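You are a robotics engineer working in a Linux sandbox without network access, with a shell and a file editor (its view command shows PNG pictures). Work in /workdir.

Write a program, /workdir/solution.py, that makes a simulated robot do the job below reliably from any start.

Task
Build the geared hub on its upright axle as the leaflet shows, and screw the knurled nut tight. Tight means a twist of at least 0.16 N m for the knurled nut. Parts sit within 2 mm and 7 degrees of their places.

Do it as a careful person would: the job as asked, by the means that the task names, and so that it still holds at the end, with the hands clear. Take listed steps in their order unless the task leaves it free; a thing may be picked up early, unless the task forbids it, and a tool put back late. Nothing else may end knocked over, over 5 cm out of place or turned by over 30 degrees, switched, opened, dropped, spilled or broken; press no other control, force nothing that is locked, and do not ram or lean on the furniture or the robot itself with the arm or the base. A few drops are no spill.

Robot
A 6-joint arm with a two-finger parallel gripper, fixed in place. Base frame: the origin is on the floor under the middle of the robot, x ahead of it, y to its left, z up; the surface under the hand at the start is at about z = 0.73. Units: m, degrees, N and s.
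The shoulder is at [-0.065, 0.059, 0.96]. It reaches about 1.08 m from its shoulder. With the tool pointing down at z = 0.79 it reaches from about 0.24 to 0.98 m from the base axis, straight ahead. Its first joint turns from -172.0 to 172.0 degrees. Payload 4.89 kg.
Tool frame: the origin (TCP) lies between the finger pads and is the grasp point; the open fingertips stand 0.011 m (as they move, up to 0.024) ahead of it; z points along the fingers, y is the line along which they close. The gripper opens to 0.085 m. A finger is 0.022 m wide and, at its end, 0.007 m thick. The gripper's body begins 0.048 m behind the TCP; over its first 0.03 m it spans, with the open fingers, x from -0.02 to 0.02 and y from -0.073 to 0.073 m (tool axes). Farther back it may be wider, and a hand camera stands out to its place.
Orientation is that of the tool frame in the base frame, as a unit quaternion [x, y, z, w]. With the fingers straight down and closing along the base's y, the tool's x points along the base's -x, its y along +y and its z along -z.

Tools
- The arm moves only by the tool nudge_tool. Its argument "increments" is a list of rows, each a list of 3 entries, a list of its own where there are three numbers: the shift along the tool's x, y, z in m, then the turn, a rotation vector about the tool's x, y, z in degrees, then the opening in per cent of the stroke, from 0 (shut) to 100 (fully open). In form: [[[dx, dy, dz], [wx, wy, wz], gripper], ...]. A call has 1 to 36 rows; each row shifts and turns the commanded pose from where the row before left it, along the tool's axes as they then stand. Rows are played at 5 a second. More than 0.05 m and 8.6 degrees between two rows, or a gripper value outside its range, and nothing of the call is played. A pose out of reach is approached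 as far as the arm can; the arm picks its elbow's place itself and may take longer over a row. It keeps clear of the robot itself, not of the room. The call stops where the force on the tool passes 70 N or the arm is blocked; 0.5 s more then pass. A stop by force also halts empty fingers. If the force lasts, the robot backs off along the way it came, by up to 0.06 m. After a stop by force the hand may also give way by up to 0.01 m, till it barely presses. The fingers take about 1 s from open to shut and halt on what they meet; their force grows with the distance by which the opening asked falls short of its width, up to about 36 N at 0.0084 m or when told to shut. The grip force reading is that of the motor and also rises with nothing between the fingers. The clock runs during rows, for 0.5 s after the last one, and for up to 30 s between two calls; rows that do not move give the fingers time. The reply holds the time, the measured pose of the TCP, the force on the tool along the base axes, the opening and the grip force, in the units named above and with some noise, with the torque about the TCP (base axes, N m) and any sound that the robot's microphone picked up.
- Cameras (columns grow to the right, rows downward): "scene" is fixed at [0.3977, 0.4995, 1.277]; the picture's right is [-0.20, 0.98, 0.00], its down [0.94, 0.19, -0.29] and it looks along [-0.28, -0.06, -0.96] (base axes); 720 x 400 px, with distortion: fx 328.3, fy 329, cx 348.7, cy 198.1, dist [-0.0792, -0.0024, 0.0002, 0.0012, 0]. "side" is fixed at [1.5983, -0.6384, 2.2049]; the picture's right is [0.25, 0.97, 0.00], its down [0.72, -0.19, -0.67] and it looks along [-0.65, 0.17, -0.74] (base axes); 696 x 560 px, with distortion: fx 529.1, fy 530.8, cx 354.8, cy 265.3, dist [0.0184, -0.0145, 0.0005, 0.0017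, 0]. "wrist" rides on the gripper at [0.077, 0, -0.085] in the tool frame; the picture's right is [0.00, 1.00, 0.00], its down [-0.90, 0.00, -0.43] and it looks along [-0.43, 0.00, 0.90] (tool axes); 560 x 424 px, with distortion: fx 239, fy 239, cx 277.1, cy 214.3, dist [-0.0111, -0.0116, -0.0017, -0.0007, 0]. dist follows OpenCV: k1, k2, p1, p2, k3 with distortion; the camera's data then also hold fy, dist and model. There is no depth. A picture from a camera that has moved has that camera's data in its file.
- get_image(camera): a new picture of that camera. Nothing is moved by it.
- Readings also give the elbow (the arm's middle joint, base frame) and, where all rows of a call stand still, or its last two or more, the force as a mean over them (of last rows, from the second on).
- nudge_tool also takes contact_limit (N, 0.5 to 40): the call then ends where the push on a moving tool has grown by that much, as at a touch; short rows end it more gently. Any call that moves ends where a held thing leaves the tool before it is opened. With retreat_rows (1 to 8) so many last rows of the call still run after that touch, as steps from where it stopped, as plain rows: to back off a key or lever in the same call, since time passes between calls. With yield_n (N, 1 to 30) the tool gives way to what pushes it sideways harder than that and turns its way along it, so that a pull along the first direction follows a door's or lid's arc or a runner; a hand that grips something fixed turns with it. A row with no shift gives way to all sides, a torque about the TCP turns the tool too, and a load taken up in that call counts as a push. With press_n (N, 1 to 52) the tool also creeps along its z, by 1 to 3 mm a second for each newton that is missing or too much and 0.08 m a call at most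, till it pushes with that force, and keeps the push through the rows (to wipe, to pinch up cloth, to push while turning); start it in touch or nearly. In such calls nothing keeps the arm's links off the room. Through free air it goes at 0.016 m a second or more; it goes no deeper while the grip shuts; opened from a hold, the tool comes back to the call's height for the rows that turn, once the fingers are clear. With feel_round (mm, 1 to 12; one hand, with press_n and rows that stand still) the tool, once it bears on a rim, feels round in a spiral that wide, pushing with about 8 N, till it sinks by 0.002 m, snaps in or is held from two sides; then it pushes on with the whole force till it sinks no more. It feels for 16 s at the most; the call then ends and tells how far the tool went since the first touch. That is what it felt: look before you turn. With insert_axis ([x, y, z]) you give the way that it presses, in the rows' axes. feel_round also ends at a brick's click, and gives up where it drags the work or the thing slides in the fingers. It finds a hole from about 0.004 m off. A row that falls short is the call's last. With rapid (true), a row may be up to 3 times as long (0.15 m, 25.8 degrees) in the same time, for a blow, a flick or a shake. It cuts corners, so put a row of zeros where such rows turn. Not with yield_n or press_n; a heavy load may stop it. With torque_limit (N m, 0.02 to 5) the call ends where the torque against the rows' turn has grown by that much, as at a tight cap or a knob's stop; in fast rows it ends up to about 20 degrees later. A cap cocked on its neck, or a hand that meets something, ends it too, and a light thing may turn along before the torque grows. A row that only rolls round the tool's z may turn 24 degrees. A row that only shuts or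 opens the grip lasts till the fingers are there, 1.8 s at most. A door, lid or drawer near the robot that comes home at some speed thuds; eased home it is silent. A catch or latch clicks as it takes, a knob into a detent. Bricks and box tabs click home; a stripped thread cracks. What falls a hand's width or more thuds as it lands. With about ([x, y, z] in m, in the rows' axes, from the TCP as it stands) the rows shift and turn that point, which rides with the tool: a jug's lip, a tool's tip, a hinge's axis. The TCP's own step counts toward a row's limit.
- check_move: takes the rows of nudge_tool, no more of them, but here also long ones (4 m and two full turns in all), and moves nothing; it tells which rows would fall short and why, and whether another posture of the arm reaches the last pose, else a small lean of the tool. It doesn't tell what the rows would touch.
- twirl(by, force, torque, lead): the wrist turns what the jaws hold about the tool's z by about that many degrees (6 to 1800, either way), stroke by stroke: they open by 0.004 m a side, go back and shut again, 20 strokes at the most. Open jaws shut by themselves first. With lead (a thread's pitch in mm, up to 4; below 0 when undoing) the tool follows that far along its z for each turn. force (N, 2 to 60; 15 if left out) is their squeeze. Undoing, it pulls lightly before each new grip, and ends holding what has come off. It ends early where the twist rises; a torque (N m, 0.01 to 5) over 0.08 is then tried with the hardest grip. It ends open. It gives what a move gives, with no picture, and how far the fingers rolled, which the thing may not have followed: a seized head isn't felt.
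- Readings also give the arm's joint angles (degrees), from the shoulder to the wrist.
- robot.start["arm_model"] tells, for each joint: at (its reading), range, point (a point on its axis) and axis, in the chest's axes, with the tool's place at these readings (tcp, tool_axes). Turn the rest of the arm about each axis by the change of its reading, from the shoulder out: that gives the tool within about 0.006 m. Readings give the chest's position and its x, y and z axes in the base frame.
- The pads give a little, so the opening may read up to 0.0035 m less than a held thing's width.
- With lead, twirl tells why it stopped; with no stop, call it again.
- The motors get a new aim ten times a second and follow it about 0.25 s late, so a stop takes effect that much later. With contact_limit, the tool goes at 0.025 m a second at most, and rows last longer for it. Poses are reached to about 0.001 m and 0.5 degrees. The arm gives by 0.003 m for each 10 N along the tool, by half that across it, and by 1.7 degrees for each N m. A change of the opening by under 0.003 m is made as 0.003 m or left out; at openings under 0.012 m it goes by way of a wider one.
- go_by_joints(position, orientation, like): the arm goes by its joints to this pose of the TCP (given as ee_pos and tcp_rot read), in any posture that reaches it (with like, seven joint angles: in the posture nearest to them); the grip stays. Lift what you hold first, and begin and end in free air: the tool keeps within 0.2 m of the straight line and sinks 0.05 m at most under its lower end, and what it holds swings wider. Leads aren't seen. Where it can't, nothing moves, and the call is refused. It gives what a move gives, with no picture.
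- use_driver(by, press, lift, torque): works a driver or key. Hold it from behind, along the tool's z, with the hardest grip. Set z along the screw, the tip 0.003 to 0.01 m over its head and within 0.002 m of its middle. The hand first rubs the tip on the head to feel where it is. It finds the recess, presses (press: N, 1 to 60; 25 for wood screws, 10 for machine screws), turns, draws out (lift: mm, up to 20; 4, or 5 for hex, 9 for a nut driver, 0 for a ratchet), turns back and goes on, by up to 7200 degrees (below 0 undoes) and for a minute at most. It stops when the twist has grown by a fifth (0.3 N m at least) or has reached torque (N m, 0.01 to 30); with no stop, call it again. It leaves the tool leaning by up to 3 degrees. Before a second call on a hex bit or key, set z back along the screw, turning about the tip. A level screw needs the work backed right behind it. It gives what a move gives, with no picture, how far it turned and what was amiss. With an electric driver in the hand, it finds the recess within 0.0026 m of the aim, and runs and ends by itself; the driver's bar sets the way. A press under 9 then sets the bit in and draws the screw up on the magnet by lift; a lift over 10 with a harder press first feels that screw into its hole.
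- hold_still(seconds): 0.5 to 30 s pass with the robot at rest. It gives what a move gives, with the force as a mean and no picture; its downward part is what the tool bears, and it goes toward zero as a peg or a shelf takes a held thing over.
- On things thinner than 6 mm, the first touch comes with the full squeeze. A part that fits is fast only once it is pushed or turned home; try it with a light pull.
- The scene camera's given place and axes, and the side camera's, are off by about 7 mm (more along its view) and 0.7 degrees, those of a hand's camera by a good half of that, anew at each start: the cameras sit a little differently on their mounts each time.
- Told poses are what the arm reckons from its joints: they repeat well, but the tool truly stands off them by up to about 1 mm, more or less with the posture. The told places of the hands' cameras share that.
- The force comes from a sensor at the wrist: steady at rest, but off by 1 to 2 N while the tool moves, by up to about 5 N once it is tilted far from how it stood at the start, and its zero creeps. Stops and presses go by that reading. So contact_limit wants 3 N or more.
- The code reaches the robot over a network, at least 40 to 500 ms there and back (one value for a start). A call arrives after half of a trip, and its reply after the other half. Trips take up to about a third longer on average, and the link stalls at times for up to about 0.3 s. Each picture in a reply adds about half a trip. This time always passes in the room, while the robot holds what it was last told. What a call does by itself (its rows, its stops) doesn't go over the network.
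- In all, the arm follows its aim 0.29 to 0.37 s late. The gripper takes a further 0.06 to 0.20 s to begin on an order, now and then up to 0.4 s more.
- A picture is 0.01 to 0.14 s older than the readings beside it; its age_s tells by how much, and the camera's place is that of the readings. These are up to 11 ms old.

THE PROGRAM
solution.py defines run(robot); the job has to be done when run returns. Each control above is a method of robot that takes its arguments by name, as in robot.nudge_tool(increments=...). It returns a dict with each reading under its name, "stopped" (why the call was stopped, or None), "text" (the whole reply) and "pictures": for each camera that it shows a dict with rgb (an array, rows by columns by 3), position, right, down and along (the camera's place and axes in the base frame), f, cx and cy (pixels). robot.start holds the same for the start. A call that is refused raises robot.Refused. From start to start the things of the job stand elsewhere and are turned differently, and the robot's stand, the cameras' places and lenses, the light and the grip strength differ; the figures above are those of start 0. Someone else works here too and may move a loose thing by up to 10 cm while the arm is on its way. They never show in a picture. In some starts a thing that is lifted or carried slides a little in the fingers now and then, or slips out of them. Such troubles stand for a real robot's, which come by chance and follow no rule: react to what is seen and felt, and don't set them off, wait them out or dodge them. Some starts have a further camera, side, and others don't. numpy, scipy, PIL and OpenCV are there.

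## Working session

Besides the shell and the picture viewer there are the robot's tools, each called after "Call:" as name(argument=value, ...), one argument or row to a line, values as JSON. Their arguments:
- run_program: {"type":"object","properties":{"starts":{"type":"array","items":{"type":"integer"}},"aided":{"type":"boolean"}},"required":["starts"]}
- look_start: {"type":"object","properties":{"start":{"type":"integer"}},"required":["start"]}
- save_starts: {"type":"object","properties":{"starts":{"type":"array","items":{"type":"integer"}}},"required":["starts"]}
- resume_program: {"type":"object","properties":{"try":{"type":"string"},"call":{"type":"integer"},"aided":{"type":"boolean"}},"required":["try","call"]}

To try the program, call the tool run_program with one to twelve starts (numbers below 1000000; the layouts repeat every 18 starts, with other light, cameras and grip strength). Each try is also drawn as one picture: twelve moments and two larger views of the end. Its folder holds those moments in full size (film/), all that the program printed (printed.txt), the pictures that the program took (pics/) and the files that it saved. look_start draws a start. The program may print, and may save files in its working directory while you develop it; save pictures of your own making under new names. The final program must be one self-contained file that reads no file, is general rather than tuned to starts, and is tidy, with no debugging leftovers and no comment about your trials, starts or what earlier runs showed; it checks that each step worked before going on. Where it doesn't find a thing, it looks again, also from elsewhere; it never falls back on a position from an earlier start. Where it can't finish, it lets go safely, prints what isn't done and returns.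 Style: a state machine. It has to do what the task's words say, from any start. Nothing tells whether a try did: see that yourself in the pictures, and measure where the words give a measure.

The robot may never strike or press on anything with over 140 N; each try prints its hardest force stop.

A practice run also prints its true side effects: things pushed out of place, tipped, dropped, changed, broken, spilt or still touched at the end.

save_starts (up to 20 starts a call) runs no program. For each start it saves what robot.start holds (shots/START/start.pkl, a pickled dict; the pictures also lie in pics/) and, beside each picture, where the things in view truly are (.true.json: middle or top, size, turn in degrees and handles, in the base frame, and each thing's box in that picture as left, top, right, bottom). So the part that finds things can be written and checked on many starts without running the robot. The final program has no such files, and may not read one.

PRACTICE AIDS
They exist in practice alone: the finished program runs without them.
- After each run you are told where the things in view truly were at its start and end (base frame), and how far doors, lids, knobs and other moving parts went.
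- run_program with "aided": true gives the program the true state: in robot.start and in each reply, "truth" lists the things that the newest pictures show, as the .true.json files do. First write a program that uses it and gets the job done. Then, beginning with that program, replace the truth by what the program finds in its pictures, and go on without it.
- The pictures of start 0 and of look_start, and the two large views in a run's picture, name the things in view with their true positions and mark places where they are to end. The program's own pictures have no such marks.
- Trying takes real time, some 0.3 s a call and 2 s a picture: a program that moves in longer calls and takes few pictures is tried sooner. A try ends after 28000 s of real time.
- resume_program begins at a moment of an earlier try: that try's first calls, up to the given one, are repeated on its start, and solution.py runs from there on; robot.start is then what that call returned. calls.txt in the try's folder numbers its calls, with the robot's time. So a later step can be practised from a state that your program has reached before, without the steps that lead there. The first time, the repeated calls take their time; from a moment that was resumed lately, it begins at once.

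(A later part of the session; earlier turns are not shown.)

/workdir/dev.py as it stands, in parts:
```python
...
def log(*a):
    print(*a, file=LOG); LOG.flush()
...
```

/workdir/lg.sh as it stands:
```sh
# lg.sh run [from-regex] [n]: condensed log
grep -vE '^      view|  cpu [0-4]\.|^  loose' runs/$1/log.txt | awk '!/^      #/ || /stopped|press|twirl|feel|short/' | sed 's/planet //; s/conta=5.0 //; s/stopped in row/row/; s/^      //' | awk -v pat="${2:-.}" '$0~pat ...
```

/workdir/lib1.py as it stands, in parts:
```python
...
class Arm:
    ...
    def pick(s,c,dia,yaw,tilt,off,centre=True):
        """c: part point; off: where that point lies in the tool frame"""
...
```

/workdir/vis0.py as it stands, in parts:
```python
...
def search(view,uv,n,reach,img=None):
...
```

Call:
run_program(
  starts=[36,43,48,49,53],
  aided=true,
)

```text
start 36: the program ran to its end; ended at 1230 s after 665 calls; force stops 0; side effects: none; picture: runs/033_start36/film.png
truly, at the start (base frame, m): red bearing middle [0.075, 0.495, 0.753], turned 0.0 degrees; planet cage middle [-0.029, 0.43, 0.747], turned -112.0 degrees; planet gear middle [0.181, 0.487, 0.747], turned -161.0 degrees; planet gear middle [0.234, 0.454, 0.747], turned -157.0 degrees; planet gear middle [0.481, 0.426, 0.738], turned -26.0 degrees; planet gear middle [0.515, 0.722, 0.747], turned -18.0 degrees; cage plate middle [0.075, 0.585, 0.753], turned 0.0 degrees; gear ring middle [-0.063, 0.744, 0.754], turned 24.0 degrees; cross clutch middle [0.075, 0.68, 0.753], turned 0.0 degrees; hub shell middle [-0.139, 0.551, 0.769], turned -153.0 degrees; blue bearing middle [0.526, 0.465, 0.746], turned -57.0 degrees; dust cover middle [0.405, 0.64, 0.753], turned 0.0 degrees; axle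 sleeve middle [0.518, 0.506, 0.746], turned -89.0 degrees; knurled nut middle [0.398, 0.576, 0.747], turned 168.0 degrees; hub axle middle [0.205, 0.61, 0.799], turned 0.0 degrees; hub gear parts board middle [0.205, 0.59, 0.741], turned 0.0 degrees
truly, at the end (base frame, m): red bearing middle [0.205, 0.61, 0.771], turned -32.0 degrees; planet cage middle [0.205, 0.61, 0.782], turned -90.0 degrees; planet pin middle [0.191, 0.612, 0.791], turned 137.0 degrees; planet gear middle [0.181, 0.487, 0.747], turned -161.0 degrees; planet gear middle [0.234, 0.454, 0.747], turned -157.0 degrees; planet pin middle [0.221, 0.61, 0.793], turned 89.0 degrees; planet gear middle [0.481, 0.426, 0.738], turned -28.0 degrees; planet pin middle [0.205, 0.594, 0.793], turned 1.0 degrees; planet gear middle [0.515, 0.722, 0.747], turned -18.0 degrees; cage plate middle [0.075, 0.585, 0.753], turned 0.0 degrees; gear ring middle [-0.063, 0.744, 0.754], turned 24.0 degrees; cross clutch middle [0.075, 0.68, 0.753], turned 0.0 degrees; hub shell middle [-0.139, 0.551, 0.769], turned -153.0 degrees; blue bearing middle [0.526, 0.465, 0.746], turned -57.0 degrees; dust cover middle [0.405, 0.64, 0.753], turned 0.0 degrees; axle sleeve middle [0.518, 0.506, 0.746], turned -89.0 degrees
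The red bearing slipped out of the fingers.
The red bearing is in place.
The planet cage slipped out of the fingers.
The planet cage is in place.
The planet pin is in place.
The planet pin slipped out of the fingers.
The planet pin is in place.
The planet pin is in place.
The planet pin slipped out of the fingers.
The planet pin slipped out of the fingers.
Giving up: no progress in state SURVEY.
Not fitted: 1 x planet pin, 4 x planet gear, 1 x cage plate, 1 x gear ring, 1 x cross clutch, 1 x hub shell, 1 x blue bearing, 1 x dust cover, 1 x axle sleeve, 1 x knurled nut.
The nut is not tight.

start 43: the program ran to its end; ended at 822 s after 573 calls; force stops 0; side effects: none; picture: runs/033_start43/film.png
truly, at the start (base frame, m): red bearing middle [0.125, 0.545, 0.753], turned 0.0 degrees; planet cage middle [0.032, 0.581, 0.749], turned 136.0 degrees; planet gear middle [0.342, 0.503, 0.747], turned -17.0 degrees; planet gear middle [0.371, 0.774, 0.747], turned 17.0 degrees; planet gear middle [0.396, 0.731, 0.747], turned 127.0 degrees; planet gear middle [0.583, 0.554, 0.747], turned -68.0 degrees; cage plate middle [0.125, 0.635, 0.753], turned 0.0 degrees; gear ring middle [0.27, 0.511, 0.754], turned -151.0 degrees; cross clutch middle [0.125, 0.73, 0.753], turned 0.0 degrees; hub shell middle [-0.084, 0.645, 0.769], turned 146.0 degrees; blue bearing middle [0.432, 0.622, 0.746], turned -87.0 degrees; dust cover middle [0.455, 0.69, 0.753], turned 0.0 degrees; axle sleeve middle [0.61, 0.712, 0.746], turned -69.0 degrees; knurled nut middle [0.459, 0.495, 0.747], turned -6.0 degrees; hub axle middle [0.255, 0.66, 0.799], turned 0.0 degrees; hub gear parts board middle [0.255, 0.64, 0.741], turned 0.0 degrees
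truly, at the end (base frame, m): red bearing middle [0.255, 0.66, 0.771], turned -25.0 degrees; planet cage middle [0.255, 0.66, 0.782], turned -179.0 degrees; planet gear middle [0.342, 0.503, 0.747], turned -17.0 degrees; planet pin middle [0.244, 0.652, 0.791], turned -142.0 degrees; planet gear middle [0.371, 0.774, 0.747], turned 17.0 degrees; planet pin middle [0.271, 0.66, 0.793], turned 91.0 degrees; planet gear middle [0.396, 0.731, 0.747], turned 127.0 degrees; planet pin middle [0.256, 0.644, 0.793], turned 2.0 degrees; planet gear middle [0.583, 0.554, 0.747], turned -68.0 degrees; cage plate middle [0.125, 0.635, 0.753], turned 0.0 degrees; gear ring middle [0.27, 0.511, 0.754], turned -151.0 degrees; cross clutch middle [0.125, 0.73, 0.753], turned 0.0 degrees; hub shell middle [-0.084, 0.645, 0.769], turned 146.0 degrees; blue bearing middle [0.432, 0.622, 0.746], turned -87.0 degrees; dust cover middle [0.455, 0.69, 0.753], turned 0.0 degrees; axle sleeve middle [0.61, 0.712, 0.746], turned -69.0 degrees
The red bearing slipped out of the fingers.
The red bearing is in place.
The planet cage slipped out of the fingers.
The planet cage is in place.
The planet pin is in place.
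The planet pin is in place.
The planet pin is in place.
The planet pin slipped out of the fingers.
Giving up: no progress in state SURVEY.
Not fitted: 1 x planet pin, 4 x planet gear, 1 x cage plate, 1 x gear ring, 1 x cross clutch, 1 x hub shell, 1 x blue bearing, 1 x dust cover, 1 x axle sleeve, 1 x knurled nut.
The nut is not tight.

start 48: the program ran to its end; ended at 1083 s after 765 calls; force stops 0; side effects: none; picture: runs/033_start48/film.png
truly, at the start (base frame, m): red bearing middle [0.125, 0.545, 0.753], turned 0.0 degrees; planet cage middle [-0.094, 0.583, 0.749], turned 150.0 degrees; planet gear middle [0.082, 0.498, 0.747], turned -165.0 degrees; planet gear middle [0.241, 0.791, 0.747], turned 65.0 degrees; planet gear middle [0.52, 0.48, 0.738], turned -1.0 degrees; planet gear middle [0.518, 0.677, 0.747], turned -31.0 degrees; cage plate middle [0.125, 0.635, 0.753], turned 0.0 degrees; gear ring middle [-0.002, 0.557, 0.754], turned -88.0 degrees; cross clutch middle [0.125, 0.73, 0.753], turned 0.0 degrees; hub shell middle [-0.102, 0.701, 0.769], turned -157.0 degrees; blue bearing middle [0.218, 0.497, 0.746], turned 71.0 degrees; dust cover middle [0.455, 0.69, 0.753], turned 0.0 degrees; axle sleeve middle [0.63, 0.643, 0.746], turned -176.0 degrees; knurled nut middle [0.148, 0.782, 0.747], turned 53.0 degrees; hub axle middle [0.255, 0.66, 0.799], turned 0.0 degrees; hub gear parts board middle [0.255, 0.64, 0.741], turned 0.0 degrees
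truly, at the end (base frame, m): red bearing middle [0.255, 0.66, 0.771], turned 27.0 degrees; planet cage middle [0.256, 0.66, 0.782], turned 180.0 degrees; planet gear middle [0.256, 0.676, 0.794], turned 11.0 degrees; planet gear middle [0.255, 0.643, 0.794], turned 57.0 degrees; planet gear middle [0.242, 0.656, 0.807], turned -88.0 degrees; planet gear middle [0.272, 0.659, 0.794], turned 55.0 degrees; cage plate middle [0.125, 0.635, 0.753], turned 0.0 degrees; gear ring middle [-0.002, 0.557, 0.754], turned -88.0 degrees; cross clutch middle [0.125, 0.73, 0.753], turned 0.0 degrees; hub shell middle [-0.102, 0.701, 0.769], turned -157.0 degrees; blue bearing middle [0.218, 0.497, 0.746], turned 71.0 degrees; dust cover middle [0.455, 0.69, 0.753], turned 0.0 degrees; axle sleeve middle [0.63, 0.643, 0.746], turned -176.0 degrees; knurled nut middle [0.148, 0.782, 0.747], turned 53.0 degrees; hub axle middle [0.255, 0.66, 0.799], turned 0.0 degrees; hub gear parts board middle [0.255, 0.64, 0.741], turned 0.0 degrees
The red bearing slipped out of the fingers.
The red bearing is in place.
The planet cage slipped out of the fingers.
The planet cage is in place.
The planet pin is in place.
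The planet pin is in place.
The planet pin is in place.
The planet pin slipped out of the fingers.
The planet pin is in place.
The planet gear is in place.
The planet gear is in place.
The planet gear is in place.
The planet gear slipped out of the fingers.
The planet gear slipped out of the fingers.
Giving up: no progress in state SURVEY.
Not fitted: 1 x planet gear, 1 x cage plate, 1 x gear ring, 1 x cross clutch, 1 x hub shell, 1 x blue bearing, 1 x dust cover, 1 x axle sleeve, 1 x knurled nut.
The nut is not tight.

start 49: the program ran to its end; ended at 1557 s after 1067 calls; force stops 0; side effects: none; picture: runs/033_start49/film.png
truly, at the start (base frame, m): red bearing middle [0.332, 0.368, 0.753], turned -45.0 degrees; planet cage middle [0.392, 0.527, 0.749], turned -46.0 degrees; planet gear middle [0.636, 0.212, 0.747], turned 59.0 degrees; planet gear middle [0.733, 0.294, 0.747], turned -84.0 degrees; planet gear middle [0.636, 0.397, 0.747], turned -131.0 degrees; planet gear middle [0.753, 0.196, 0.747], turned 70.0 degrees; cage plate middle [0.396, 0.431, 0.753], turned -45.0 degrees; gear ring middle [0.36, 0.637, 0.754], turned -78.0 degrees; cross clutch middle [0.463, 0.499, 0.753], turned -45.0 degrees; hub shell middle [0.229, 0.605, 0.769], turned -105.0 degrees; blue bearing middle [0.572, 0.438, 0.746], turned -19.0 degrees; dust cover middle [0.668, 0.237, 0.753], turned -45.0 degrees; axle sleeve middle [0.808, 0.187, 0.746], turned -5.0 degrees; knurled nut middle [0.787, 0.264, 0.747], turned 25.0 degrees; hub axle middle [0.506, 0.357, 0.799], turned -45.0 degrees; hub gear parts board middle [0.491, 0.343, 0.741], turned -45.0 degrees
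truly, at the end (base frame, m): red bearing middle [0.506, 0.357, 0.771], turned -77.0 degrees; planet cage middle [0.506, 0.357, 0.782], turned -45.0 degrees; planet gear middle [0.517, 0.346, 0.794], turned 11.0 degrees; planet gear middle [0.494, 0.369, 0.794], turned -24.0 degrees; cage plate middle [0.505, 0.358, 0.802], turned -45.0 degrees; gear ring middle [0.506, 0.357, 0.791], turned -92.0 degrees; hub shell middle [0.506, 0.357, 0.799], turned -121.0 degrees; blue bearing middle [0.506, 0.357, 0.826], turned -24.0 degrees; dust cover middle [0.506, 0.357, 0.832], turned -26.0 degrees; axle sleeve middle [0.506, 0.357, 0.84], turned -71.0 degrees; knurled nut middle [0.506, 0.357, 0.849], turned 63.0 degrees; hub axle middle [0.506, 0.357, 0.799], turned -45.0 degrees; hub gear parts board middle [0.492, 0.343, 0.741], turned -45.0 degrees; hub gear leaflet middle [0.656, 0.579, 0.863], turned -44.0 degrees
The red bearing slipped out of the fingers.
The red bearing is in place.
The planet cage slipped out of the fingers.
The planet cage is in place.
The planet pin is in place.
The planet pin is in place.
The planet pin is in place.
The planet pin slipped out of the fingers.
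The planet pin slipped out of the fingers.
The planet pin slipped out of the fingers.
The planet pin is in place.
The planet gear is in place.
The planet gear is in place.
The planet gear is in place.
The planet gear slipped out of the fingers.
The planet gear is in place.
The cage plate slipped out of the fingers.
The cage plate is in place.
The gear ring slipped out of the fingers.
The gear ring is in place.
The cross clutch slipped out of the fingers.
The cross clutch is in place.
The hub shell slipped out of the fingers.
The hub shell is in place.
The blue bearing slipped out of the fingers.
The blue bearing is in place.
The dust cover slipped out of the fingers.
The dust cover is in place.
The axle sleeve slipped out of the fingers.
The axle sleeve is in place.
The knurled nut slipped out of the fingers.
The knurled nut is in place.
The hub is built and its nut is tight.

start 53: the program ran to its end; ended at 1076 s after 630 calls; force stops 0; side effects: none; picture: runs/033_start53/film.png
truly, at the start (base frame, m): red bearing middle [0.175, 0.595, 0.753], turned 0.0 degrees; planet cage middle [0.035, 0.854, 0.746], turned 19.0 degrees; planet gear middle [0.53, 0.552, 0.747], turned -12.0 degrees; planet gear middle [0.614, 0.54, 0.747], turned -46.0 degrees; planet gear middle [0.358, 0.835, 0.747], turned 56.0 degrees; planet gear middle [0.565, 0.685, 0.747], turned 167.0 degrees; cage plate middle [0.175, 0.685, 0.753], turned 0.0 degrees; gear ring middle [0.241, 0.819, 0.754], turned -6.0 degrees; cross clutch middle [0.175, 0.78, 0.753], turned 0.0 degrees; hub shell middle [-0.067, 0.769, 0.769], turned 159.0 degrees; blue bearing middle [0.402, 0.53, 0.742], turned -10.0 degrees; dust cover middle [0.505, 0.74, 0.753], turned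 0.0 degrees; axle sleeve middle [0.642, 0.672, 0.746], turned 156.0 degrees; knurled nut middle [0.415, 0.83, 0.747], turned -85.0 degrees; hub gear parts board middle [0.305, 0.69, 0.741], turned 0.0 degrees; hub axle middle [0.305, 0.71, 0.799], turned 0.0 degrees
truly, at the end (base frame, m): red bearing middle [0.305, 0.71, 0.771], turned -24.0 degrees; planet cage middle [0.305, 0.71, 0.782], turned -2.0 degrees; planet pin middle [0.268, 0.699, 0.758], turned 42.0 degrees; planet gear middle [0.53, 0.552, 0.747], turned -12.0 degrees; planet gear middle [0.614, 0.54, 0.747], turned -46.0 degrees; planet pin middle [0.321, 0.71, 0.793], turned 88.0 degrees; planet gear middle [0.358, 0.835, 0.747], turned 56.0 degrees; planet pin middle [0.304, 0.694, 0.793], turned -2.0 degrees; planet gear middle [0.565, 0.685, 0.747], turned 167.0 degrees; cage plate middle [0.175, 0.685, 0.753], turned 0.0 degrees; gear ring middle [0.303, 0.81, 0.754], turned -6.0 degrees; cross clutch middle [0.175, 0.78, 0.753], turned 0.0 degrees; hub shell middle [-0.067, 0.769, 0.769], turned 159.0 degrees; blue bearing middle [0.402, 0.53, 0.742], turned -10.0 degrees; dust cover middle [0.505, 0.74, 0.753], turned 0.0 degrees; axle sleeve middle [0.642, 0.672, 0.746], turned 156.0 degrees
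The red bearing slipped out of the fingers.
The red bearing is in place.
The planet cage slipped out of the fingers.
The planet cage is in place.
The planet pin is in place.
The planet pin is in place.
The planet pin is in place.
The planet pin slipped out of the fingers.
Giving up: no progress in state SURVEY.
Not fitted: 1 x planet pin, 4 x planet gear, 1 x cage plate, 1 x gear ring, 1 x cross clutch, 1 x hub shell, 1 x blue bearing, 1 x dust cover, 1 x axle sleeve, 1 x knurled nut.
The nut is not tight.
```

```bash
cd /workdir; cat > t_slip.py <<'E'
import sys,re,glob,numpy as np
for f in sorted(sum([glob.glob(f'runs/{a}*/log.txt') for a in sys.argv[1:]],[])):
    L=open(f).read().split('\n'); pick=None
    for i,l in enumerate(L):
        if l.startswith('  located'): pick=eval(re.search(r'\[.*?\]',l)[0])
        if l.startswith('AFTER_DROP') and not any('forced' in x for x in L[i-3:i]):
            prev=[x for x in L[:i] if x.startswith('      #')][-3:]; st=[x.split()[0] for x in L[:i] if re.match('[A-Z]',x)][-1]
            t=next((x for x in L[i:] if 'truth' in x or '  over' in x),''); m=re.search(r'TRUE (\[.*?\]) tilt (\S+)',t)
            p=eval(re.search(r'\[.*?\]',prev[-1])[0]); row=re.search(r'r(\d+) .*row (\d+)',prev[-1])
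            print(f[5:-8],l.split()[4],st,'pick',np.round(pick[:2]),'stop',np.round(p),'rows',row and row.groups(),'land',m and (np.round(eval(m[1])).tolist(),m[2]))
E
python t_slip.py 028 029 031 032 033; sh lg.sh 033_start53 "AFTER_DROP step 5" 26 150
```

```text
028_start0 plate GRASP pick [-130.  -25.] stop [-129.  -25.   56.] rows ('3', '3') land None
028_start7 pin GRASP pick [ 275. -125.] stop [ 275. -132.   64.] rows ('3', '3') land ([1.0, -16.0, 51.0], '0')
028_start7 pin CARRY pick [ 125. -125.] stop [ 27.  -7. 164.] rows ('15', '14') land ([1.0, -16.0, 51.0], '0')
029_start10 pin GRASP pick [ 275. -125.] stop [ 275. -131.   64.] rows ('3', '3') land ([275.0, -125.0, 12.0], '0')
029_start10 ring CARRY pick [-319. -148.] stop [-278. -130.   95.] rows ('14', '4') land ([-323.0, -146.0, 12.0], '0')
029_start15 cage CARRY pick [-312.  -61.] stop [-269.  -50.   94.] rows ('13', '4') land ([-313.0, -62.0, 8.0], '0')
029_start15 pin GRASP pick [ 275. -125.] stop [ 274. -132.   64.] rows ('3', '3') land ([274.0, -126.0, 13.0], '0')
029_start15 pin GRASP pick [ 275. -125.] stop [ 275. -132.   64.] rows ('3', '3') land ([274.0, -126.0, 13.0], '0')
029_start4 pin GRASP pick [ 125. -125.] stop [ 125. -132.   64.] rows ('3', '3') land ([125.0, -126.0, 12.0], '0')
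029_start4 shell CARRY pick [-306.   -0.] stop [-186.   -1.  135.] rows ('13', '6') land ([-258.0, 2.0, 27.0], '0')
029_start5 pin GRASP pick [ 175. -125.] stop [ 176. -132.   64.] rows ('3', '3') land ([175.0, -126.0, 11.0], '0')
029_start9 cage GRASP pick [-200. -151.] stop [-199. -147.   55.] rows ('3', '3') land ([-199.0, -151.0, 7.0], '0')
029_start9 pin CARRY pick [ 225. -125.] stop [ 99. -45. 119.] rows ('26', '15') land ([126.0, -52.0, 2.0], '90')
029_start9 pin SET_DOWN pick [134. -49.] stop [ 179. -144.   33.] rows ('3', '3') land ([155.0, -114.0, 2.0], '90')
031_start27 cage CARRY pick [-199. -152.] stop [-27. -15. 154.] rows ('11', '10') land ([-75.0, -48.0, 18.0], '26')
031_start5 bearing CARRY pick [-130. -115.] stop [  0.   4. 150.] rows ('9', '9') land ([1.0, 0.0, 54.0], '26')
032_start18 pin CARRY pick [ 224. -125.] stop [ 225. -132.   93.] rows ('11', '1') land ([225.0, -126.0, 12.0], '0')
032_start18 pin GRASP pick [126. -66.] stop [126. -73.  64.] rows ('3', '3') land ([126.0, -66.0, 12.0], '0')
032_start26 pin CARRY pick [ 275. -125.] stop [ 86. -58. 133.] rows ('13', '9') land ([124.0, -126.0, 12.0], '0')
032_start26 pin CARRY pick [ 175. -125.] stop [111. -76. 102.] rows ('26', '11') land ([137.0, -90.0, 22.0], '0')
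033_start36 pin GRASP pick [ 125. -125.] stop [ 125. -132.   64.] rows ('3', '3') land ([124.0, -125.0, 12.0], '0')
033_start36 pin GRASP pick [ 125. -125.] stop [ 125. -131.   64.] rows ('3', '3') land ([124.0, -125.0, 12.0], '0')
033_start48 gear CARRY pick [ 345. -119.] stop [ 57. -29. 139.] rows ('15', '12') land ([17.0, -1.0, 53.0], '0')
033_start49 pin CARRY pick [ 225. -126.] stop [108. -69. 110.] rows ('15', '8') land ([166.0, -93.0, 12.0], '0')
033_start49 pin CARRY pick [165. -92.] stop [ 50. -38. 128.] rows ('15', '10') land ([16.0, -0.0, 51.0], '0')
AFTER_DROP step 5 pin call 399
  dropped at [-23.65, 2.94, 112.55]
VERIFY step 5 pin call 401
  over pin [-16.59, 0.68, 48.71] lean 5.7 spin -0.1 score 0.10 off [-0.5, -0.08, -2.29] TRUE [0.0, -14.6, 51.8] tilt 0 yaw -2
SEARCH_NEARBY step 5 pin call 407
  truth TRUE [0.0, -14.6, 51.8] tilt 0 yaw -2
LOCATE step 5 pin call 419
SEARCH_NEARBY step 5 pin call 425
  truth TRUE [2.2, 17.4, 51.8] tilt 0 yaw 178
LOCATE step 5 pin call 437
  located pin [-37.79, -9.93, 15.08] lean 90.0 spin 43.1 score 0.84 TRUE [-36.0, -9.4, 16.8] tilt 90 yaw 42
GRASP step 5 pin call 443
LOCATE step 5 pin call 443
SURVEY step 5 pin call 443
  cpu 18.6
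LOCATE step 5 pin call 479
  located pin [-91.24, 153.17, -9.54] lean 90.0 spin 88.7 score 0.57 
GRASP step 5 pin call 485
LOCATE step 5 pin call 485
SURVEY step 5 pin call 485
  cpu 16.6
LOCATE step 5 pin call 521
SEARCH_NEARBY step 5 pin call 527
  truth TRUE [0.0, -14.6, 51.8] tilt 0 yaw -2
LOCATE step 5 pin call 539
  located pin [-36.56, -11.83, 15.34] lean 90.0 spin 42.9 score 0.78 TRUE [-36.0, -9.4, 16.8] tilt 90 yaw 42
```

```bash
cd /workdir && ls && cat build.sh && wc -l src/*.py && cat src/a_geometry.py src/b_view.py
```

```text
build.sh
cal.pkl
cal0.py
cal7.npy
data
det.pkl
dev.py
e1.py
ed.py
firsts.py
hub.py
leaf.png
leafA.png
leafB.png
lg.sh
lib0.py
lib1.py
log.txt
m0.png
m1.png
m2.png
mkres.py
p.out
p1.out
p2.out
pA.png
pB.png
pC.png
pics
ref.pkl
runs
shots
show1.py
solution.py
src
start0
stop.py
stopn.py
stress.py
stress2.py
t.png
t_c.py
t_cal.py
t_col.py
t_dbg.py
t_det.py
t_det2.py
t_g.py
t_g3.py
t_gear.py
t_gear2.py
t_h.py
t_hough.py
t_job.py
t_loc.py
t_ly.py
t_mv.py
t_n.py
t_ov.py
t_p.py
t_prof.py
t_prof2.py
t_r.py
t_ref.py
t_s.py
t_sl.py
t_slip.py
t_sur.py
t_trk.py
t_tum.py
t_v.py
t_ver.py
tl.py
util.py
vis0.py
w0.png
w1.png
xA.py
x_pos.py
cat src/*.py > hub.py
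if [ "$1" = dev ]; then cat hub.py dev.py > solution.py; fi
if [ "$1" = final ]; then cp hub.py solution.py; fi
  132 src/a_geometry.py
  132 src/b_view.py
   90 src/c_fixture.py
  145 src/d_parts.py
  313 src/e_search.py
  171 src/f_arm.py
  141 src/g_plan.py
  425 src/h_job.py
 1549 total
"""Builds the geared hub on its axle, in the order of the leaflet, and tightens the nut.

Lengths are in mm and angles in degrees. Once the fixture is found, all poses are in its
frame: the origin lies on the parts board under the axle, and y points towards the leaflet.
Everything is located with the wrist camera, by fitting edge models to its pictures.
"""
import copy
import itertools
from collections import Counter
from dataclasses import dataclass, field, replace
from enum import Enum, auto

import cv2
import numpy as np
from scipy.spatial.transform import Rotation

# ---------------------------------------------------------------------------- geometry

X, Y, UP = np.eye(3)


def vec(*values):
    return np.array(values, float)


def length(v):
    return np.linalg.norm(v, axis=-1)


def unit(v):
    return v / (length(v)[..., None] + 1e-12)


def rotation(vector):
    return Rotation.from_rotvec(vector, degrees=True).as_matrix()


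def heading(angle):
    a = np.radians(angle)
    return np.stack([np.cos(a), np.sin(a), 0 * a], -1)


def bearing(v):
    return np.degrees(np.arctan2(v[..., 1], v[..., 0]))


def wrap(angle, period=360.0):
    return (angle + period / 2) % period - period / 2


def pointing(yaw, tilt=0.0):
    """Tool axes with the fingers down and the camera facing yaw; a tilt below 0 raises it."""
    return rotation(np.multiply.outer(yaw, UP)) @ rotation(np.multiply.outer(180 - tilt, Y))


def yaw_and_tilt(axes):
    return bearing(axes[:, 1]) - 90, -np.degrees(np.arctan2(axes[2, 0], -axes[2, 2]))


@dataclass
class Pose:
    """A place and axes; both may be stacks of several."""
    p: np.ndarray
    R: np.ndarray = field(default_factory=lambda: np.eye(3))

    def __matmul__(self, other):
        return Pose(self.p + (self.R @ other.p[..., None])[..., 0], self.R @ other.R)

    def __getitem__(self, index):
        return Pose(self.p[index], self.R[index])

    def inverse(self):
        return Pose(-self.R.T @ self.p, self.R.T)

    def turned(self, vectors):
        return vectors @ np.swapaxes(self.R, -1, -2)

    def placed(self, points):
        return self.p[..., None, :] + self.turned(points)

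    def raised(self, by):
        return Pose(self.p + by * UP, self.R)

    @property
    def axis(self):
        return self.R[..., 2]

    @property
    def lean(self):
        return np.degrees(np.arccos(np.clip(abs(self.R[..., 2, 2]), 0, 1)))


# ---------------------------------------------------------------------------- the hand

FULL_OPENING, PAD_HALF, PALM = 85.0, 11.0, 48.8
CAMERA = Pose(vec(76.85, 0, -84.75), rotation(-25.5 * Y) @ rotation(90 * UP))
LOOK_DOWN = -25.0


def fingertip(opening):
    """How far the fingertips stand ahead of the TCP."""
    return np.interp(opening, [15, 26, 39, 51, 68, 85], [24.1, 23.7, 22.6, 20.6, 16.9, 10.7])


def hand_solids(opening):
    """The gripper as tapered blocks: two rectangles (x0, x1, y0, y1, z) each, in tool axes."""
    y, z = opening / 2, fingertip(opening)
    finger = [((-11, 11, y, y + 7.5, z), (-11, 11, y, y + 8.5, z - 17)),
              ((-11, 11, y, y + 8.5, z - 17), (-13.5, 13.5, y, y + 17, z - 37)),
              ((-19.5, 19.5, y + 1, y + 17, z - 38), (-19.5, 19.5, 7, 22, -78)),
              ((-13.5, 13.5, y + 8, y + 27, z - 43), (-13.5, 13.5, y + 8, y + 33, z - 54)),
              ((-9, 9, y + 15, y + 33, z - 50), (-9, 9, 40, 67, -62 - 0.3 * opening))]
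    other = [tuple((x0, x1, -y1, -y0, h) for x0, x1, y0, y1, h in block) for block in finger]
    return finger + other + [((-20, 20, -22, 22, -PALM), (-20, 20, -22, 22, -64)),
                             ((-30, 30, -38, 38, -64), (-38, 38, -45, 45, -100))]


def hand_points(opening):
    """Points all over the fingers, the gripper's body, the camera and the wrist."""
    behind = [((38, 100, -24, 24, -78), (38, 100, -24, 24, -120)),
              ((-42, 42, -45, 45, -100), (-50, 50, -50, 50, -220))]
    points = []
    for first, last in hand_solids(opening) + behind:
        step = 5 if first[4] > -20 else 11
        for x0, x1, y0, y1, z in np.linspace(first, last, 2 + int((first[4] - last[4]) / (2 * step))):
            xs = np.linspace(x0, x1, 2 + int((x1 - x0) / step))
            ys = np.linspace(y0, y1, 2 + int((y1 - y0) / step))
            points += [(x, y, z) for x in xs for y in ys
                       if z == first[4] or x in (x0, x1) or y in (y0, y1)]
    return np.array(points)


# ---------------------------------------------------------------------------- pictures

# brightness, warmth (red against blue) and blush (red and blue against green)
OPPONENTS = np.array([[1 / 3, 1, 0.5], [1 / 3, 0, -1], [1 / 3, -1, 0.5]], "f4")


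class View:
    """A wrist picture, with its edges and the pose from which it was taken."""

    def __init__(self, picture, tool, mount, opening):
        self.tool, self.mount = tool, mount
        self.focal = float(picture["f"]), float(picture.get("fy", picture["f"]))
        self.middle = float(picture["cx"]), float(picture["cy"])
        self.lens = [float(k) for k in picture.get("dist", np.zeros(5))]
        rgb = cv2.GaussianBlur(np.asarray(picture["rgb"], "f4"), (0, 0), 0.5) + 12
        self.image, self.colour = rgb @ OPPONENTS, np.log(rgb) @ OPPONENTS
        dx, dy = (cv2.Scharr(self.colour, cv2.CV_32F, i, 1 - i, scale=1 / 32) for i in (1, 0))
        xx, yy, xy = (dx * dx).sum(2), (dy * dy).sum(2), (dx * dy).sum(2)
        self.tensor = cv2.merge([xx - yy, 2 * xy, xx + yy])
        self.free, self.matches = np.ones(rgb.shape[:2], np.uint8), {}
        self.hide(tool.placed(vec(*[(x, y, z) for x0, x1, y0, y1, z in block for x in (x0, x1) for y in (y0, y1)]))
                  for block in hand_solids(opening))

    @property
    def camera(self):
        return self.tool @ self.mount

    def hide(self, solids):
        """Takes what lies behind these solids, each given by its corners, out of the picture."""
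        self.free = self.free.copy()
        for corners in solids:
            if ((corners - self.camera.p) @ self.camera.axis).max() > 0:
                pixels = np.clip(self.project(corners), -2000, 2000)
                cv2.fillConvexPoly(self.free, cv2.convexHull(pixels.round().astype(np.int32)), 0)
        self.free = cv2.erode(self.free, np.ones((5, 5), np.uint8), borderValue=0)

    def project(self, points):
        return self._bend(*self._rays(points))

    def _rays(self, points):
        local = ((points - self.camera.p).reshape(-1, 3) @ self.camera.R).T.astype("f4")
        return (local[:2] / np.maximum(local[2], 1)).reshape(2, *points.shape[:-1])

    def _bend(self, x, y):
        k1, k2, p1, p2, k3 = self.lens
        r2 = np.minimum(x * x + y * y, 2.5)
        k = 1 + r2 * (k1 + r2 * (k2 + r2 * k3)) + 2 * p1 * y + 2 * p2 * x
        (fx, fy), (cx, cy) = self.focal, self.middle
        return np.stack([(x * k + p2 * r2) * fx + cx, (y * k + p1 * r2) * fy + cy], -1)

    def on_level(self, pixels, height):
        """Where the rays through these pixels meet a level plane."""
        matrix = np.eye(3)
        matrix[[0, 1], [0, 1]], matrix[:2, 2] = self.focal, self.middle
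        flat = cv2.undistortPoints(np.reshape(pixels, (-1, 1, 2)).astype(float), matrix, vec(*self.lens))
        rays = self.camera.turned(np.c_[flat[:, 0], np.ones(len(flat))])
        return self.camera.p + rays * (height - self.camera.p[2]) / np.minimum(rays[:, 2:], -0.05)

    def edge(self, points, tangents):
        """Pixels of edge points, and the edge's normals in the picture."""
        x, y = self._rays(points)
        a, b, c = (tangents.reshape(-1, 3) @ self.camera.R).T.astype("f4").reshape(3, *x.shape)
        u, v = b - y * c, x * c - a
        size = np.sqrt(u * u + v * v) + 1e-9
        return self._bend(x, y), np.stack([u / size, v / size], -1)

    @staticmethod
    def sample(image, pixels, how=cv2.INTER_LINEAR):
        count, width = pixels.size // 2, 1024
        grid = np.zeros((count // width + 1, width, 2), "f4")
        grid.reshape(-1, 2)[:count] = np.clip(pixels.reshape(-1, 2), -9, 9999)
        values = cv2.remap(image, grid, None, how).reshape(-1, *image.shape[2:])
        return values[:count].reshape(pixels.shape[:-1] + image.shape[2:])

    def shows(self, pixels):
        return self.sample(self.free, pixels, cv2.INTER_NEAREST) > 0

    def agreement(self, pixels, normals):
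        """From -1 to 1: how well the picture's edges at these pixels have these normals."""
        a, b, energy = np.moveaxis(self.sample(self.tensor, pixels), -1, 0)
        u, v = normals[..., 0], normals[..., 1]
        return (a * (u * u - v * v) + b * 2 * u * v) / (energy + 0.025 ** 2)

    def nearest_edges(self, pixels, normals, reach):
        """The strongest edge within reach along each normal: where it lies, and its weight."""
        steps = np.arange(-reach - 1.5, reach + 1.6, 0.5)
        line = pixels[:, None] + steps[:, None] * normals[:, None]
        side = 0.7 * normals[:, None, ::-1] * [1, -1]
        profile = sum(self.sample(self.image, line + k * side, cv2.INTER_CUBIC) for k in (-1, 0, 1))
        slope = length(profile[:, 2:] - profile[:, :-2]) / (profile[..., :1].mean(1) + 1)
        steps = steps[2:-2]
        peaks = (slope[:, 1:-1] >= slope[:, :-2]) & (slope[:, 1:-1] > slope[:, 2:])
        merit = peaks * slope[:, 1:-1] * np.exp(-0.5 * (steps / reach) ** 2)
        best, rows = merit.argmax(1), np.arange(len(pixels))
        a, b, c = (slope[rows, best + k] for k in range(3))
        offset = steps[best] + 0.25 * (a - c) / np.minimum(a - 2 * b + c, -1e-6)
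        found = pixels + np.clip(offset, -reach, reach)[:, None] * normals
        return found, (merit.max(1) > 0) * self.shows(found) * b * b / (b * b + 0.04 ** 2)


def fit_edges(views, edges, spread, reaches):
    """Finds the parameters that lay a model's edges on those of the views.

    edges(parameters, view) gives pixels, normals and visibility. The parameters start at
    zero and are expected within spread. Returns them with the share of edges that match.
    """
    values = np.zeros(len(spread))
    for reach in reaches:
        targets, shown = [], 0
        for view in views:
            pixels, normals, visible = edges(values, view)
            visible = visible & view.shows(pixels)
            found, weight = view.nearest_edges(pixels, normals, reach)
            targets.append((found, normals, weight * visible))
            shown += visible.sum()
        weights = np.concatenate([weight for _, _, weight in targets])

        def gaps(x):
            return np.concatenate([((edges(x, view)[0] - found) * normals).sum(1)
                                   for view, (found, normals, _) in zip(views, targets)])

        gap = gaps(values)
        slopes = np.stack([gaps(values + 0.1 * step) - gap for step in np.diag(spread)], 1) / 0.1
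        change = np.zeros(len(spread))
        for _ in range(5):
            trust = weights / (1 + ((gap + slopes @ change) / (0.15 + reach / 5)) ** 2)
            normal = slopes.T @ (trust[:, None] * slopes) + 0.3 * np.eye(len(spread))
            change = -np.linalg.solve(normal, slopes.T @ (trust * gap) + 0.3 * values / spread)
        values = values + change * spread
    return values, (weights * (abs(gap + slopes @ change) < 0.6)).sum() / max(shown, 1)
```

```bash
cd /workdir && cat src/c_fixture.py src/d_parts.py
```

```text
# ---------------------------------------------------------------------------- the fixture

BASE_HALF, BASE_TOP = vec(75, 50), 13.0
BOARD_MIDDLE, BOARD_HALF, BENCH = vec(0, -20), vec(400, 155), -12.0
SHAFT_RADIUS, AXLE_TOP, SUN_RADIUS, SUN_TOP = 4.75, 115.0, 9.0, 57.0
AXLE = [(0, 0, SHAFT_RADIUS, AXLE_TOP), (0, 0, SUN_RADIUS, SUN_TOP)]  # as posts: x, y, radius and top


def within(points, middle, half):
    return (abs(points[..., 0] - middle[0]) < half[0]) & (abs(points[..., 1] - middle[1]) < half[1])


def ground(points, margin=0.0):
    """Height of the base plate, the board or the bench under these points."""
    board = np.where(within(points, BOARD_MIDDLE, BOARD_HALF + margin), 0.0, BENCH)
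    return np.where(within(points, (0, 0), BASE_HALF + margin), BASE_TOP, board)


def in_sight(points, eye):
    """False for points that the board or the axle hides from the eye."""
    ray, height = eye - points, points[..., 2]
    sunk = (height < -1) & within(points - ray * (points / (ray + 1e-9))[..., 2:], BOARD_MIDDLE, BOARD_HALF)
    share = -(points * ray)[..., :2].sum(-1) / ((ray ** 2)[..., :2].sum(-1) + 1e-9)
    nearest = points + share[..., None] * ray
    past = length(nearest[..., :2])
    shaft = (past < SHAFT_RADIUS + 1) & (nearest[..., 2] < AXLE_TOP + 8)
    sun = (past < SUN_RADIUS + 0.5) & (nearest[..., 2] < SUN_TOP + 12) & (height < SUN_TOP)
    return ~sunk & ~((shaft | sun) & (share > 0))


def find_base(view, height):
    """The pose of the fixture, from the axle's green base plate lying near this height."""
    colour = cv2.GaussianBlur(view.colour, (0, 0), 1.5)
    for limit in (-0.09, -0.07, -0.11, -0.13, -0.05):
        green = ((colour[..., 2] < limit) & (colour[..., 1] < 0.15) & (view.free > 0)).astype(np.uint8)
        green = cv2.morphologyEx(green, cv2.MORPH_OPEN, np.ones((3, 3)))
        green = cv2.morphologyEx(green, cv2.MORPH_CLOSE, np.ones((7, 7)))
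        for contour in cv2.findContours(green, cv2.RETR_EXTERNAL, cv2.CHAIN_APPROX_NONE)[0]:
            if cv2.contourArea(contour) < 600:
                continue
            outline = view.on_level(contour, height)[:, :2].astype("f4")
            middle, size, angle = cv2.minAreaRect(outline)
            if size[0] < size[1]:
                size, angle = size[::-1], angle + 90
            if max(abs(size / BASE_HALF / 2 - 1)) > 0.13 or cv2.contourArea(outline) < 0.8 * np.prod(size):
                continue
            angle += 180 * (heading(angle + 90)[:2] @ middle < 0)
            fixture = Pose(vec(*middle, height - BASE_TOP), rotation(angle * UP))
            around = view.project(fixture.placed(heading(np.arange(0, 360, 10)) * [105, 80, 0]))
            if np.median(view.sample(colour, around)[:, 1]) > 0.25:
                return fixture
    return None


def fixture_edges(camera):
    """Points, tangents and visibility of the base plate's rim and the shaft's two sides."""
    points, tangents, visible = [], [], []
    for normal in heading(np.arange(0, 360, 90)):
        along = np.cross(UP, normal)
        out, half = abs(normal[:2]) @ BASE_HALF, abs(along[:2]) @ BASE_HALF
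        points += [normal * out + along * s * half + BASE_TOP * UP for s in np.linspace(-0.9, 0.9, 30)]
        tangents += [along] * 30
        visible += [camera @ normal < out - 8] * 30
    distance = length(camera[:2])
    for sign in (-1, 1):
        side = heading(bearing(camera) + sign * np.degrees(np.arccos(min(SHAFT_RADIUS / distance, 1))))
        points += [SHAFT_RADIUS * side + z * UP for z in np.linspace(62, 96, 20)]
        tangents += [UP] * 20
        visible += [distance > 40] * 20
    return np.array(points), np.array(tangents), np.array(visible)


def calibrate(views):
    """Corrections of the fixture's frame and of the camera's mount, and how well they fit."""
    def poses(x):
        return Pose(x[:3], rotation(x[3] * UP)), Pose(x[4:7], rotation(x[7:]))

    def edges(x, view):
        fixture, slip = poses(x)
        tool, mount = view.tool, view.mount
        points, tangents, visible = fixture_edges((tool @ mount).p)
        view.tool, view.mount = fixture.inverse() @ tool, mount @ slip
        pixels, normals = view.edge(points, tangents)
        view.tool, view.mount = tool, mount
        return pixels, normals, visible

    x, match = fit_edges(views, edges, vec(10, 10, 5, 3, 3, 3, 3, 0.4, 0.4, 0.4), (14, 9, 5, 3, 2, 1.5))
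    return *poses(x), match


# ---------------------------------------------------------------------------- the parts

TOP, NEAR, FAR = 90, 0, 180
PLANET_ORBIT = 16.0


def holes(radius):
    """Points and tangents on the rim of one planet hole."""
    ring = heading(np.arange(0, 360, 30))
    return PLANET_ORBIT * X + radius * ring, np.cross(UP, ring)


def arm():
    """Points and tangents on the outline of one arm of the clutch."""
    sides = [(x, y, 0) for x in (11.8, 13.2, 14.6) for y in (-2.4, 2.4)]
    return vec(*sides, (16.9, -0.7, 0), (16.9, 0.7, 0)), vec(*[X] * 6, Y, Y)


def tooth():
    """Points and tangents on the flanks of one tooth of a planet gear."""
    return vec((8, -0.75, 0), (8, 0.75, 0)), heading(vec(15, -15))


@dataclass(eq=False)
class Kind:
    """What one kind of part looks like, how it is held and where it belongs.

    Its frame lies in its middle, with z along its axis; depths count from its top.
    """
    name: str
    radius: float
    height: float
    colour: str
    face: tuple             # radius and depth at which that colour shows
    rims: list              # radius, depth and elevation of the side from which a rim shows
    width: float            # between the fingers
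    depth: float            # of the fingertips
    seat: float             # height of its underside on the axle
    entry: float = AXLE_TOP  # height of its underside where it first has to fit
    shoulder: float = 0.0   # depth at which it grows wider than the fingers' place
    walls: list = ()        # radius and depth of points on its silhouette
    fold: int = 0           # number of holes, arms or teeth
    pattern: tuple = ()     # their radius, that of the plain face, their depth, sign (holes +1)
    marks: tuple = ()       # the outline of one of them
    phase: float = 0.0      # their direction on the axle
    yaw_step: float = 15.0  # between the directions from which it may be gripped
    tilt: float = 0.0       # of the hand
    side: float = 0.0       # the part's place across the finger pads
    press: float = 0.0      # opening with which a press fit is pushed home
    release: float = 0.0    # height over its seat at which the fingers let it go
    sure: float = 0.45      # evidence needed in close views
    count: int = 1
    on_stand: bool = False
    rolls: bool = False

    def __post_init__(self):
        rows = []
        for radius, depth, elevation in self.rims:
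            out = heading(np.linspace(0, 360, int(10 + 1.5 * radius), endpoint=False))
            up, level = heading(elevation)[[1, 0]]
            rows.append([radius * out - depth * UP, np.cross(UP, out), level * out + up * UP])
        self.plain = sum(len(row[0]) for row in rows)
        for k in range(self.fold if self.marks else 0):
            points, tangents = (m @ rotation(-360 * k / self.fold * UP) for m in self.marks)
            rows.append([points, tangents, 0 * points + UP])
        self.points, self.tangents, self.normals = map(np.concatenate, zip(*rows))
        self.points += self.height / 2 * UP
        shape = [(self.width / 2, 0), (self.radius, self.shoulder), (self.radius, self.height), (2, self.height)]
        self.body = np.concatenate([self.circle(radius, depth, 16) for radius, depth in shape])

    @property
    def opening(self):
        """The opening with which the fingers come to it and leave it."""
        return self.width + (8 if self.count > 1 else 12)

    def circle(self, radius, depth, count):
        return radius * heading(np.arange(count) * 360 / count) + (self.height / 2 - depth) * UP

    def edges(self, pose, view, marked=False, stride=1):
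        """Pixels, normals and visibility of its edges, for one pose or a stack of them."""
        used, eye = slice(0, None if marked else self.plain, stride), view.camera.p
        if self.rolls:
            from_behind = ((eye - pose.p) * pose.axis).sum(-1) < 0
            pose = Pose(pose.p, pose.R * np.where(from_behind[..., None, None], [1, -1, -1], 1))
        points, tangents = pose.placed(self.points[used]), pose.turned(self.tangents[used])
        own_eye = ((eye - pose.p)[..., None, :] @ pose.R)[..., 0, :]
        visible = own_eye @ self.normals[used].T > (self.points * self.normals).sum(1)[used] + 5
        if self.walls:
            radii, depths = vec(*[(s * r, d) for r, d in self.walls for s in (-1, 1)]).T[..., None]
            axis = pose.axis[..., None, :]
            across = np.cross(axis, unit(eye - pose.p)[..., None, :])
            sides = pose.p[..., None, :] + (self.height / 2 - depths) * axis + radii * unit(across)
            points = np.concatenate([points, sides], -2)
            tangents = np.concatenate([tangents, axis + 0 * sides], -2)
            visible = np.concatenate([visible, length(across + 0 * sides) > 0.3], -1)
        return *view.edge(points, tangents), visible & in_sight(points, eye) if stride == 1 else visible


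RED = Kind("red bearing", 15, 7, "red", (12.2, 0),
           [(15, 0, TOP), (13.2, 0, TOP), (11.2, 0, TOP), (9.2, 0, TOP)],
           width=30, depth=7, seat=26, entry=57, tilt=-25, side=-6, press=20.5, release=19, on_stand=True)
CAGE = Kind("planet cage", 27.5, 14, "steel", (25, 10),
            [(22.4, 0, TOP), (9.5, 0, TOP), (27.5, 10, 20), (22.3, 10, NEAR)],
            width=44.5, depth=6.5, seat=33, entry=57, shoulder=10, tilt=-25, side=-6,
            fold=4, pattern=(16, 20.5, 0, 1), marks=holes(3.1))
PIN = Kind("planet pin", 2.45, 24, "steel", (0.7, 0), [(2.3, 0, TOP)],
           walls=[(2.45, d) for d in range(2, 23, 2)],
           width=4.9, depth=9, seat=39, entry=47, side=-7, sure=0.35, count=4, rolls=True)
GEAR = Kind("planet gear", 8.8, 10, "brass", (5, 0), [(2.45, 0, TOP), (2.5, 0, TOP), (8.3, 0, TOP), (8.4, 9.5, NEAR)],
            walls=[(8.6, d) for d in (2, 4, 6, 8)],
            width=15.2, depth=7.5, seat=47, entry=63, side=-6.5, sure=0.3, count=4, rolls=True,
            fold=16, pattern=(8.1, 5.2, 0, -1), marks=tooth(), yaw_step=22.5)
PLATE = Kind("cage plate", 22.3, 7, "steel", (20.5, 0),
             [(22.3, 0, TOP), (9.3, 0, TOP), (22.3, 7, NEAR)],
             width=44.5, depth=5.5, seat=57, entry=63, on_stand=True,
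             fold=4, pattern=(16, 20.5, 0, 1), marks=holes(3.1))
RING = Kind("gear ring", 27.5, 24, "steel", (26.3, 0), [(27.5, 0, TOP), (27.5, 24, NEAR)],
            walls=[(27.5, d) for d in range(4, 22, 4)],
            width=54.7, depth=12, seat=37, entry=64, fold=48, pattern=(24.2, 26.4, 0, -1), phase=3.75)
CLUTCH = Kind("cross clutch", 17, 7, "steel", (7.8, 0), [(10.2, 0, TOP), (5.2, 0, TOP)],
              width=33.8, depth=5.5, seat=64, on_stand=True,
              fold=4, pattern=(14, 7.8, 0, -1), marks=arm(), yaw_step=90)
SHELL = Kind("hub shell", 37.5, 55, "steel", (22, 8.5),
             [(16.9, 0, TOP), (13.3, 0, TOP), (9.8, 4, TOP), (28, 8.5, TOP), (37.5, 16.5, 30),
              (37.5, 51.5, NEAR)],
             width=33.8, depth=7, seat=29.7, entry=64, shoulder=8.5,
             fold=14, pattern=(34.5, 36.3, 16.5, 1), phase=90)
BLUE = Kind("blue bearing", 13, 8, "blue", (9.2, 0),
            [(13, 0, TOP), (10.9, 0, TOP), (7.5, 0, TOP), (5.1, 0, TOP)],
            width=26, depth=5.5, seat=79.5, press=12.5, release=32.5)
COVER = Kind("dust cover", 18, 6, "steel", (11, 0), [(17.7, 0, TOP), (5.3, 0, TOP), (17.9, 4, NEAR), (5.2, 6, FAR)],
             width=36.1, depth=5.5, seat=87.3, on_stand=True)
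SLEEVE = Kind("axle sleeve", 8.4, 9, "steel", (6.8, 0), [(8.3, 0, TOP), (5.2, 0, TOP), (8.3, 9, NEAR)],
              walls=[(8.35, d) for d in (2, 4.5, 7)], width=16.7, depth=7, seat=93.3, rolls=True)
NUT = Kind("knurled nut", 12.8, 10, "steel", (9, 0), [(12.7, 0, TOP), (5.1, 0, TOP), (12.7, 10, NEAR)],
           walls=[(12.7, d) for d in (3, 7)], width=25.5, depth=8, seat=102.3, release=5.7, rolls=True)
HOLDER_RADIUS, HOLDER_TOP = 7.6, 9.0
PIN_IN_HOLDER = replace(PIN, rims=PIN.rims + [(HOLDER_RADIUS, 15, 45), (HOLDER_RADIUS, 24, NEAR), (3.3, 15, NEAR)],
                        walls=PIN.walls[:6], rolls=False)
EMPTY_HOLE = replace(PIN, rims=[(3.1, 16, TOP)], walls=())
ON_AXLE = {PIN: replace(PIN, walls=PIN.walls[:7]),
           GEAR: replace(GEAR, rims=GEAR.rims[2:] + [(2.3, -6, TOP)], walls=GEAR.walls + [(2.45, -2), (2.45, -4)])}
LEAFLET = [RED, CAGE, PIN, GEAR, PLATE, RING, CLUTCH, SHELL, BLUE, COVER, SLEEVE, NUT]
```

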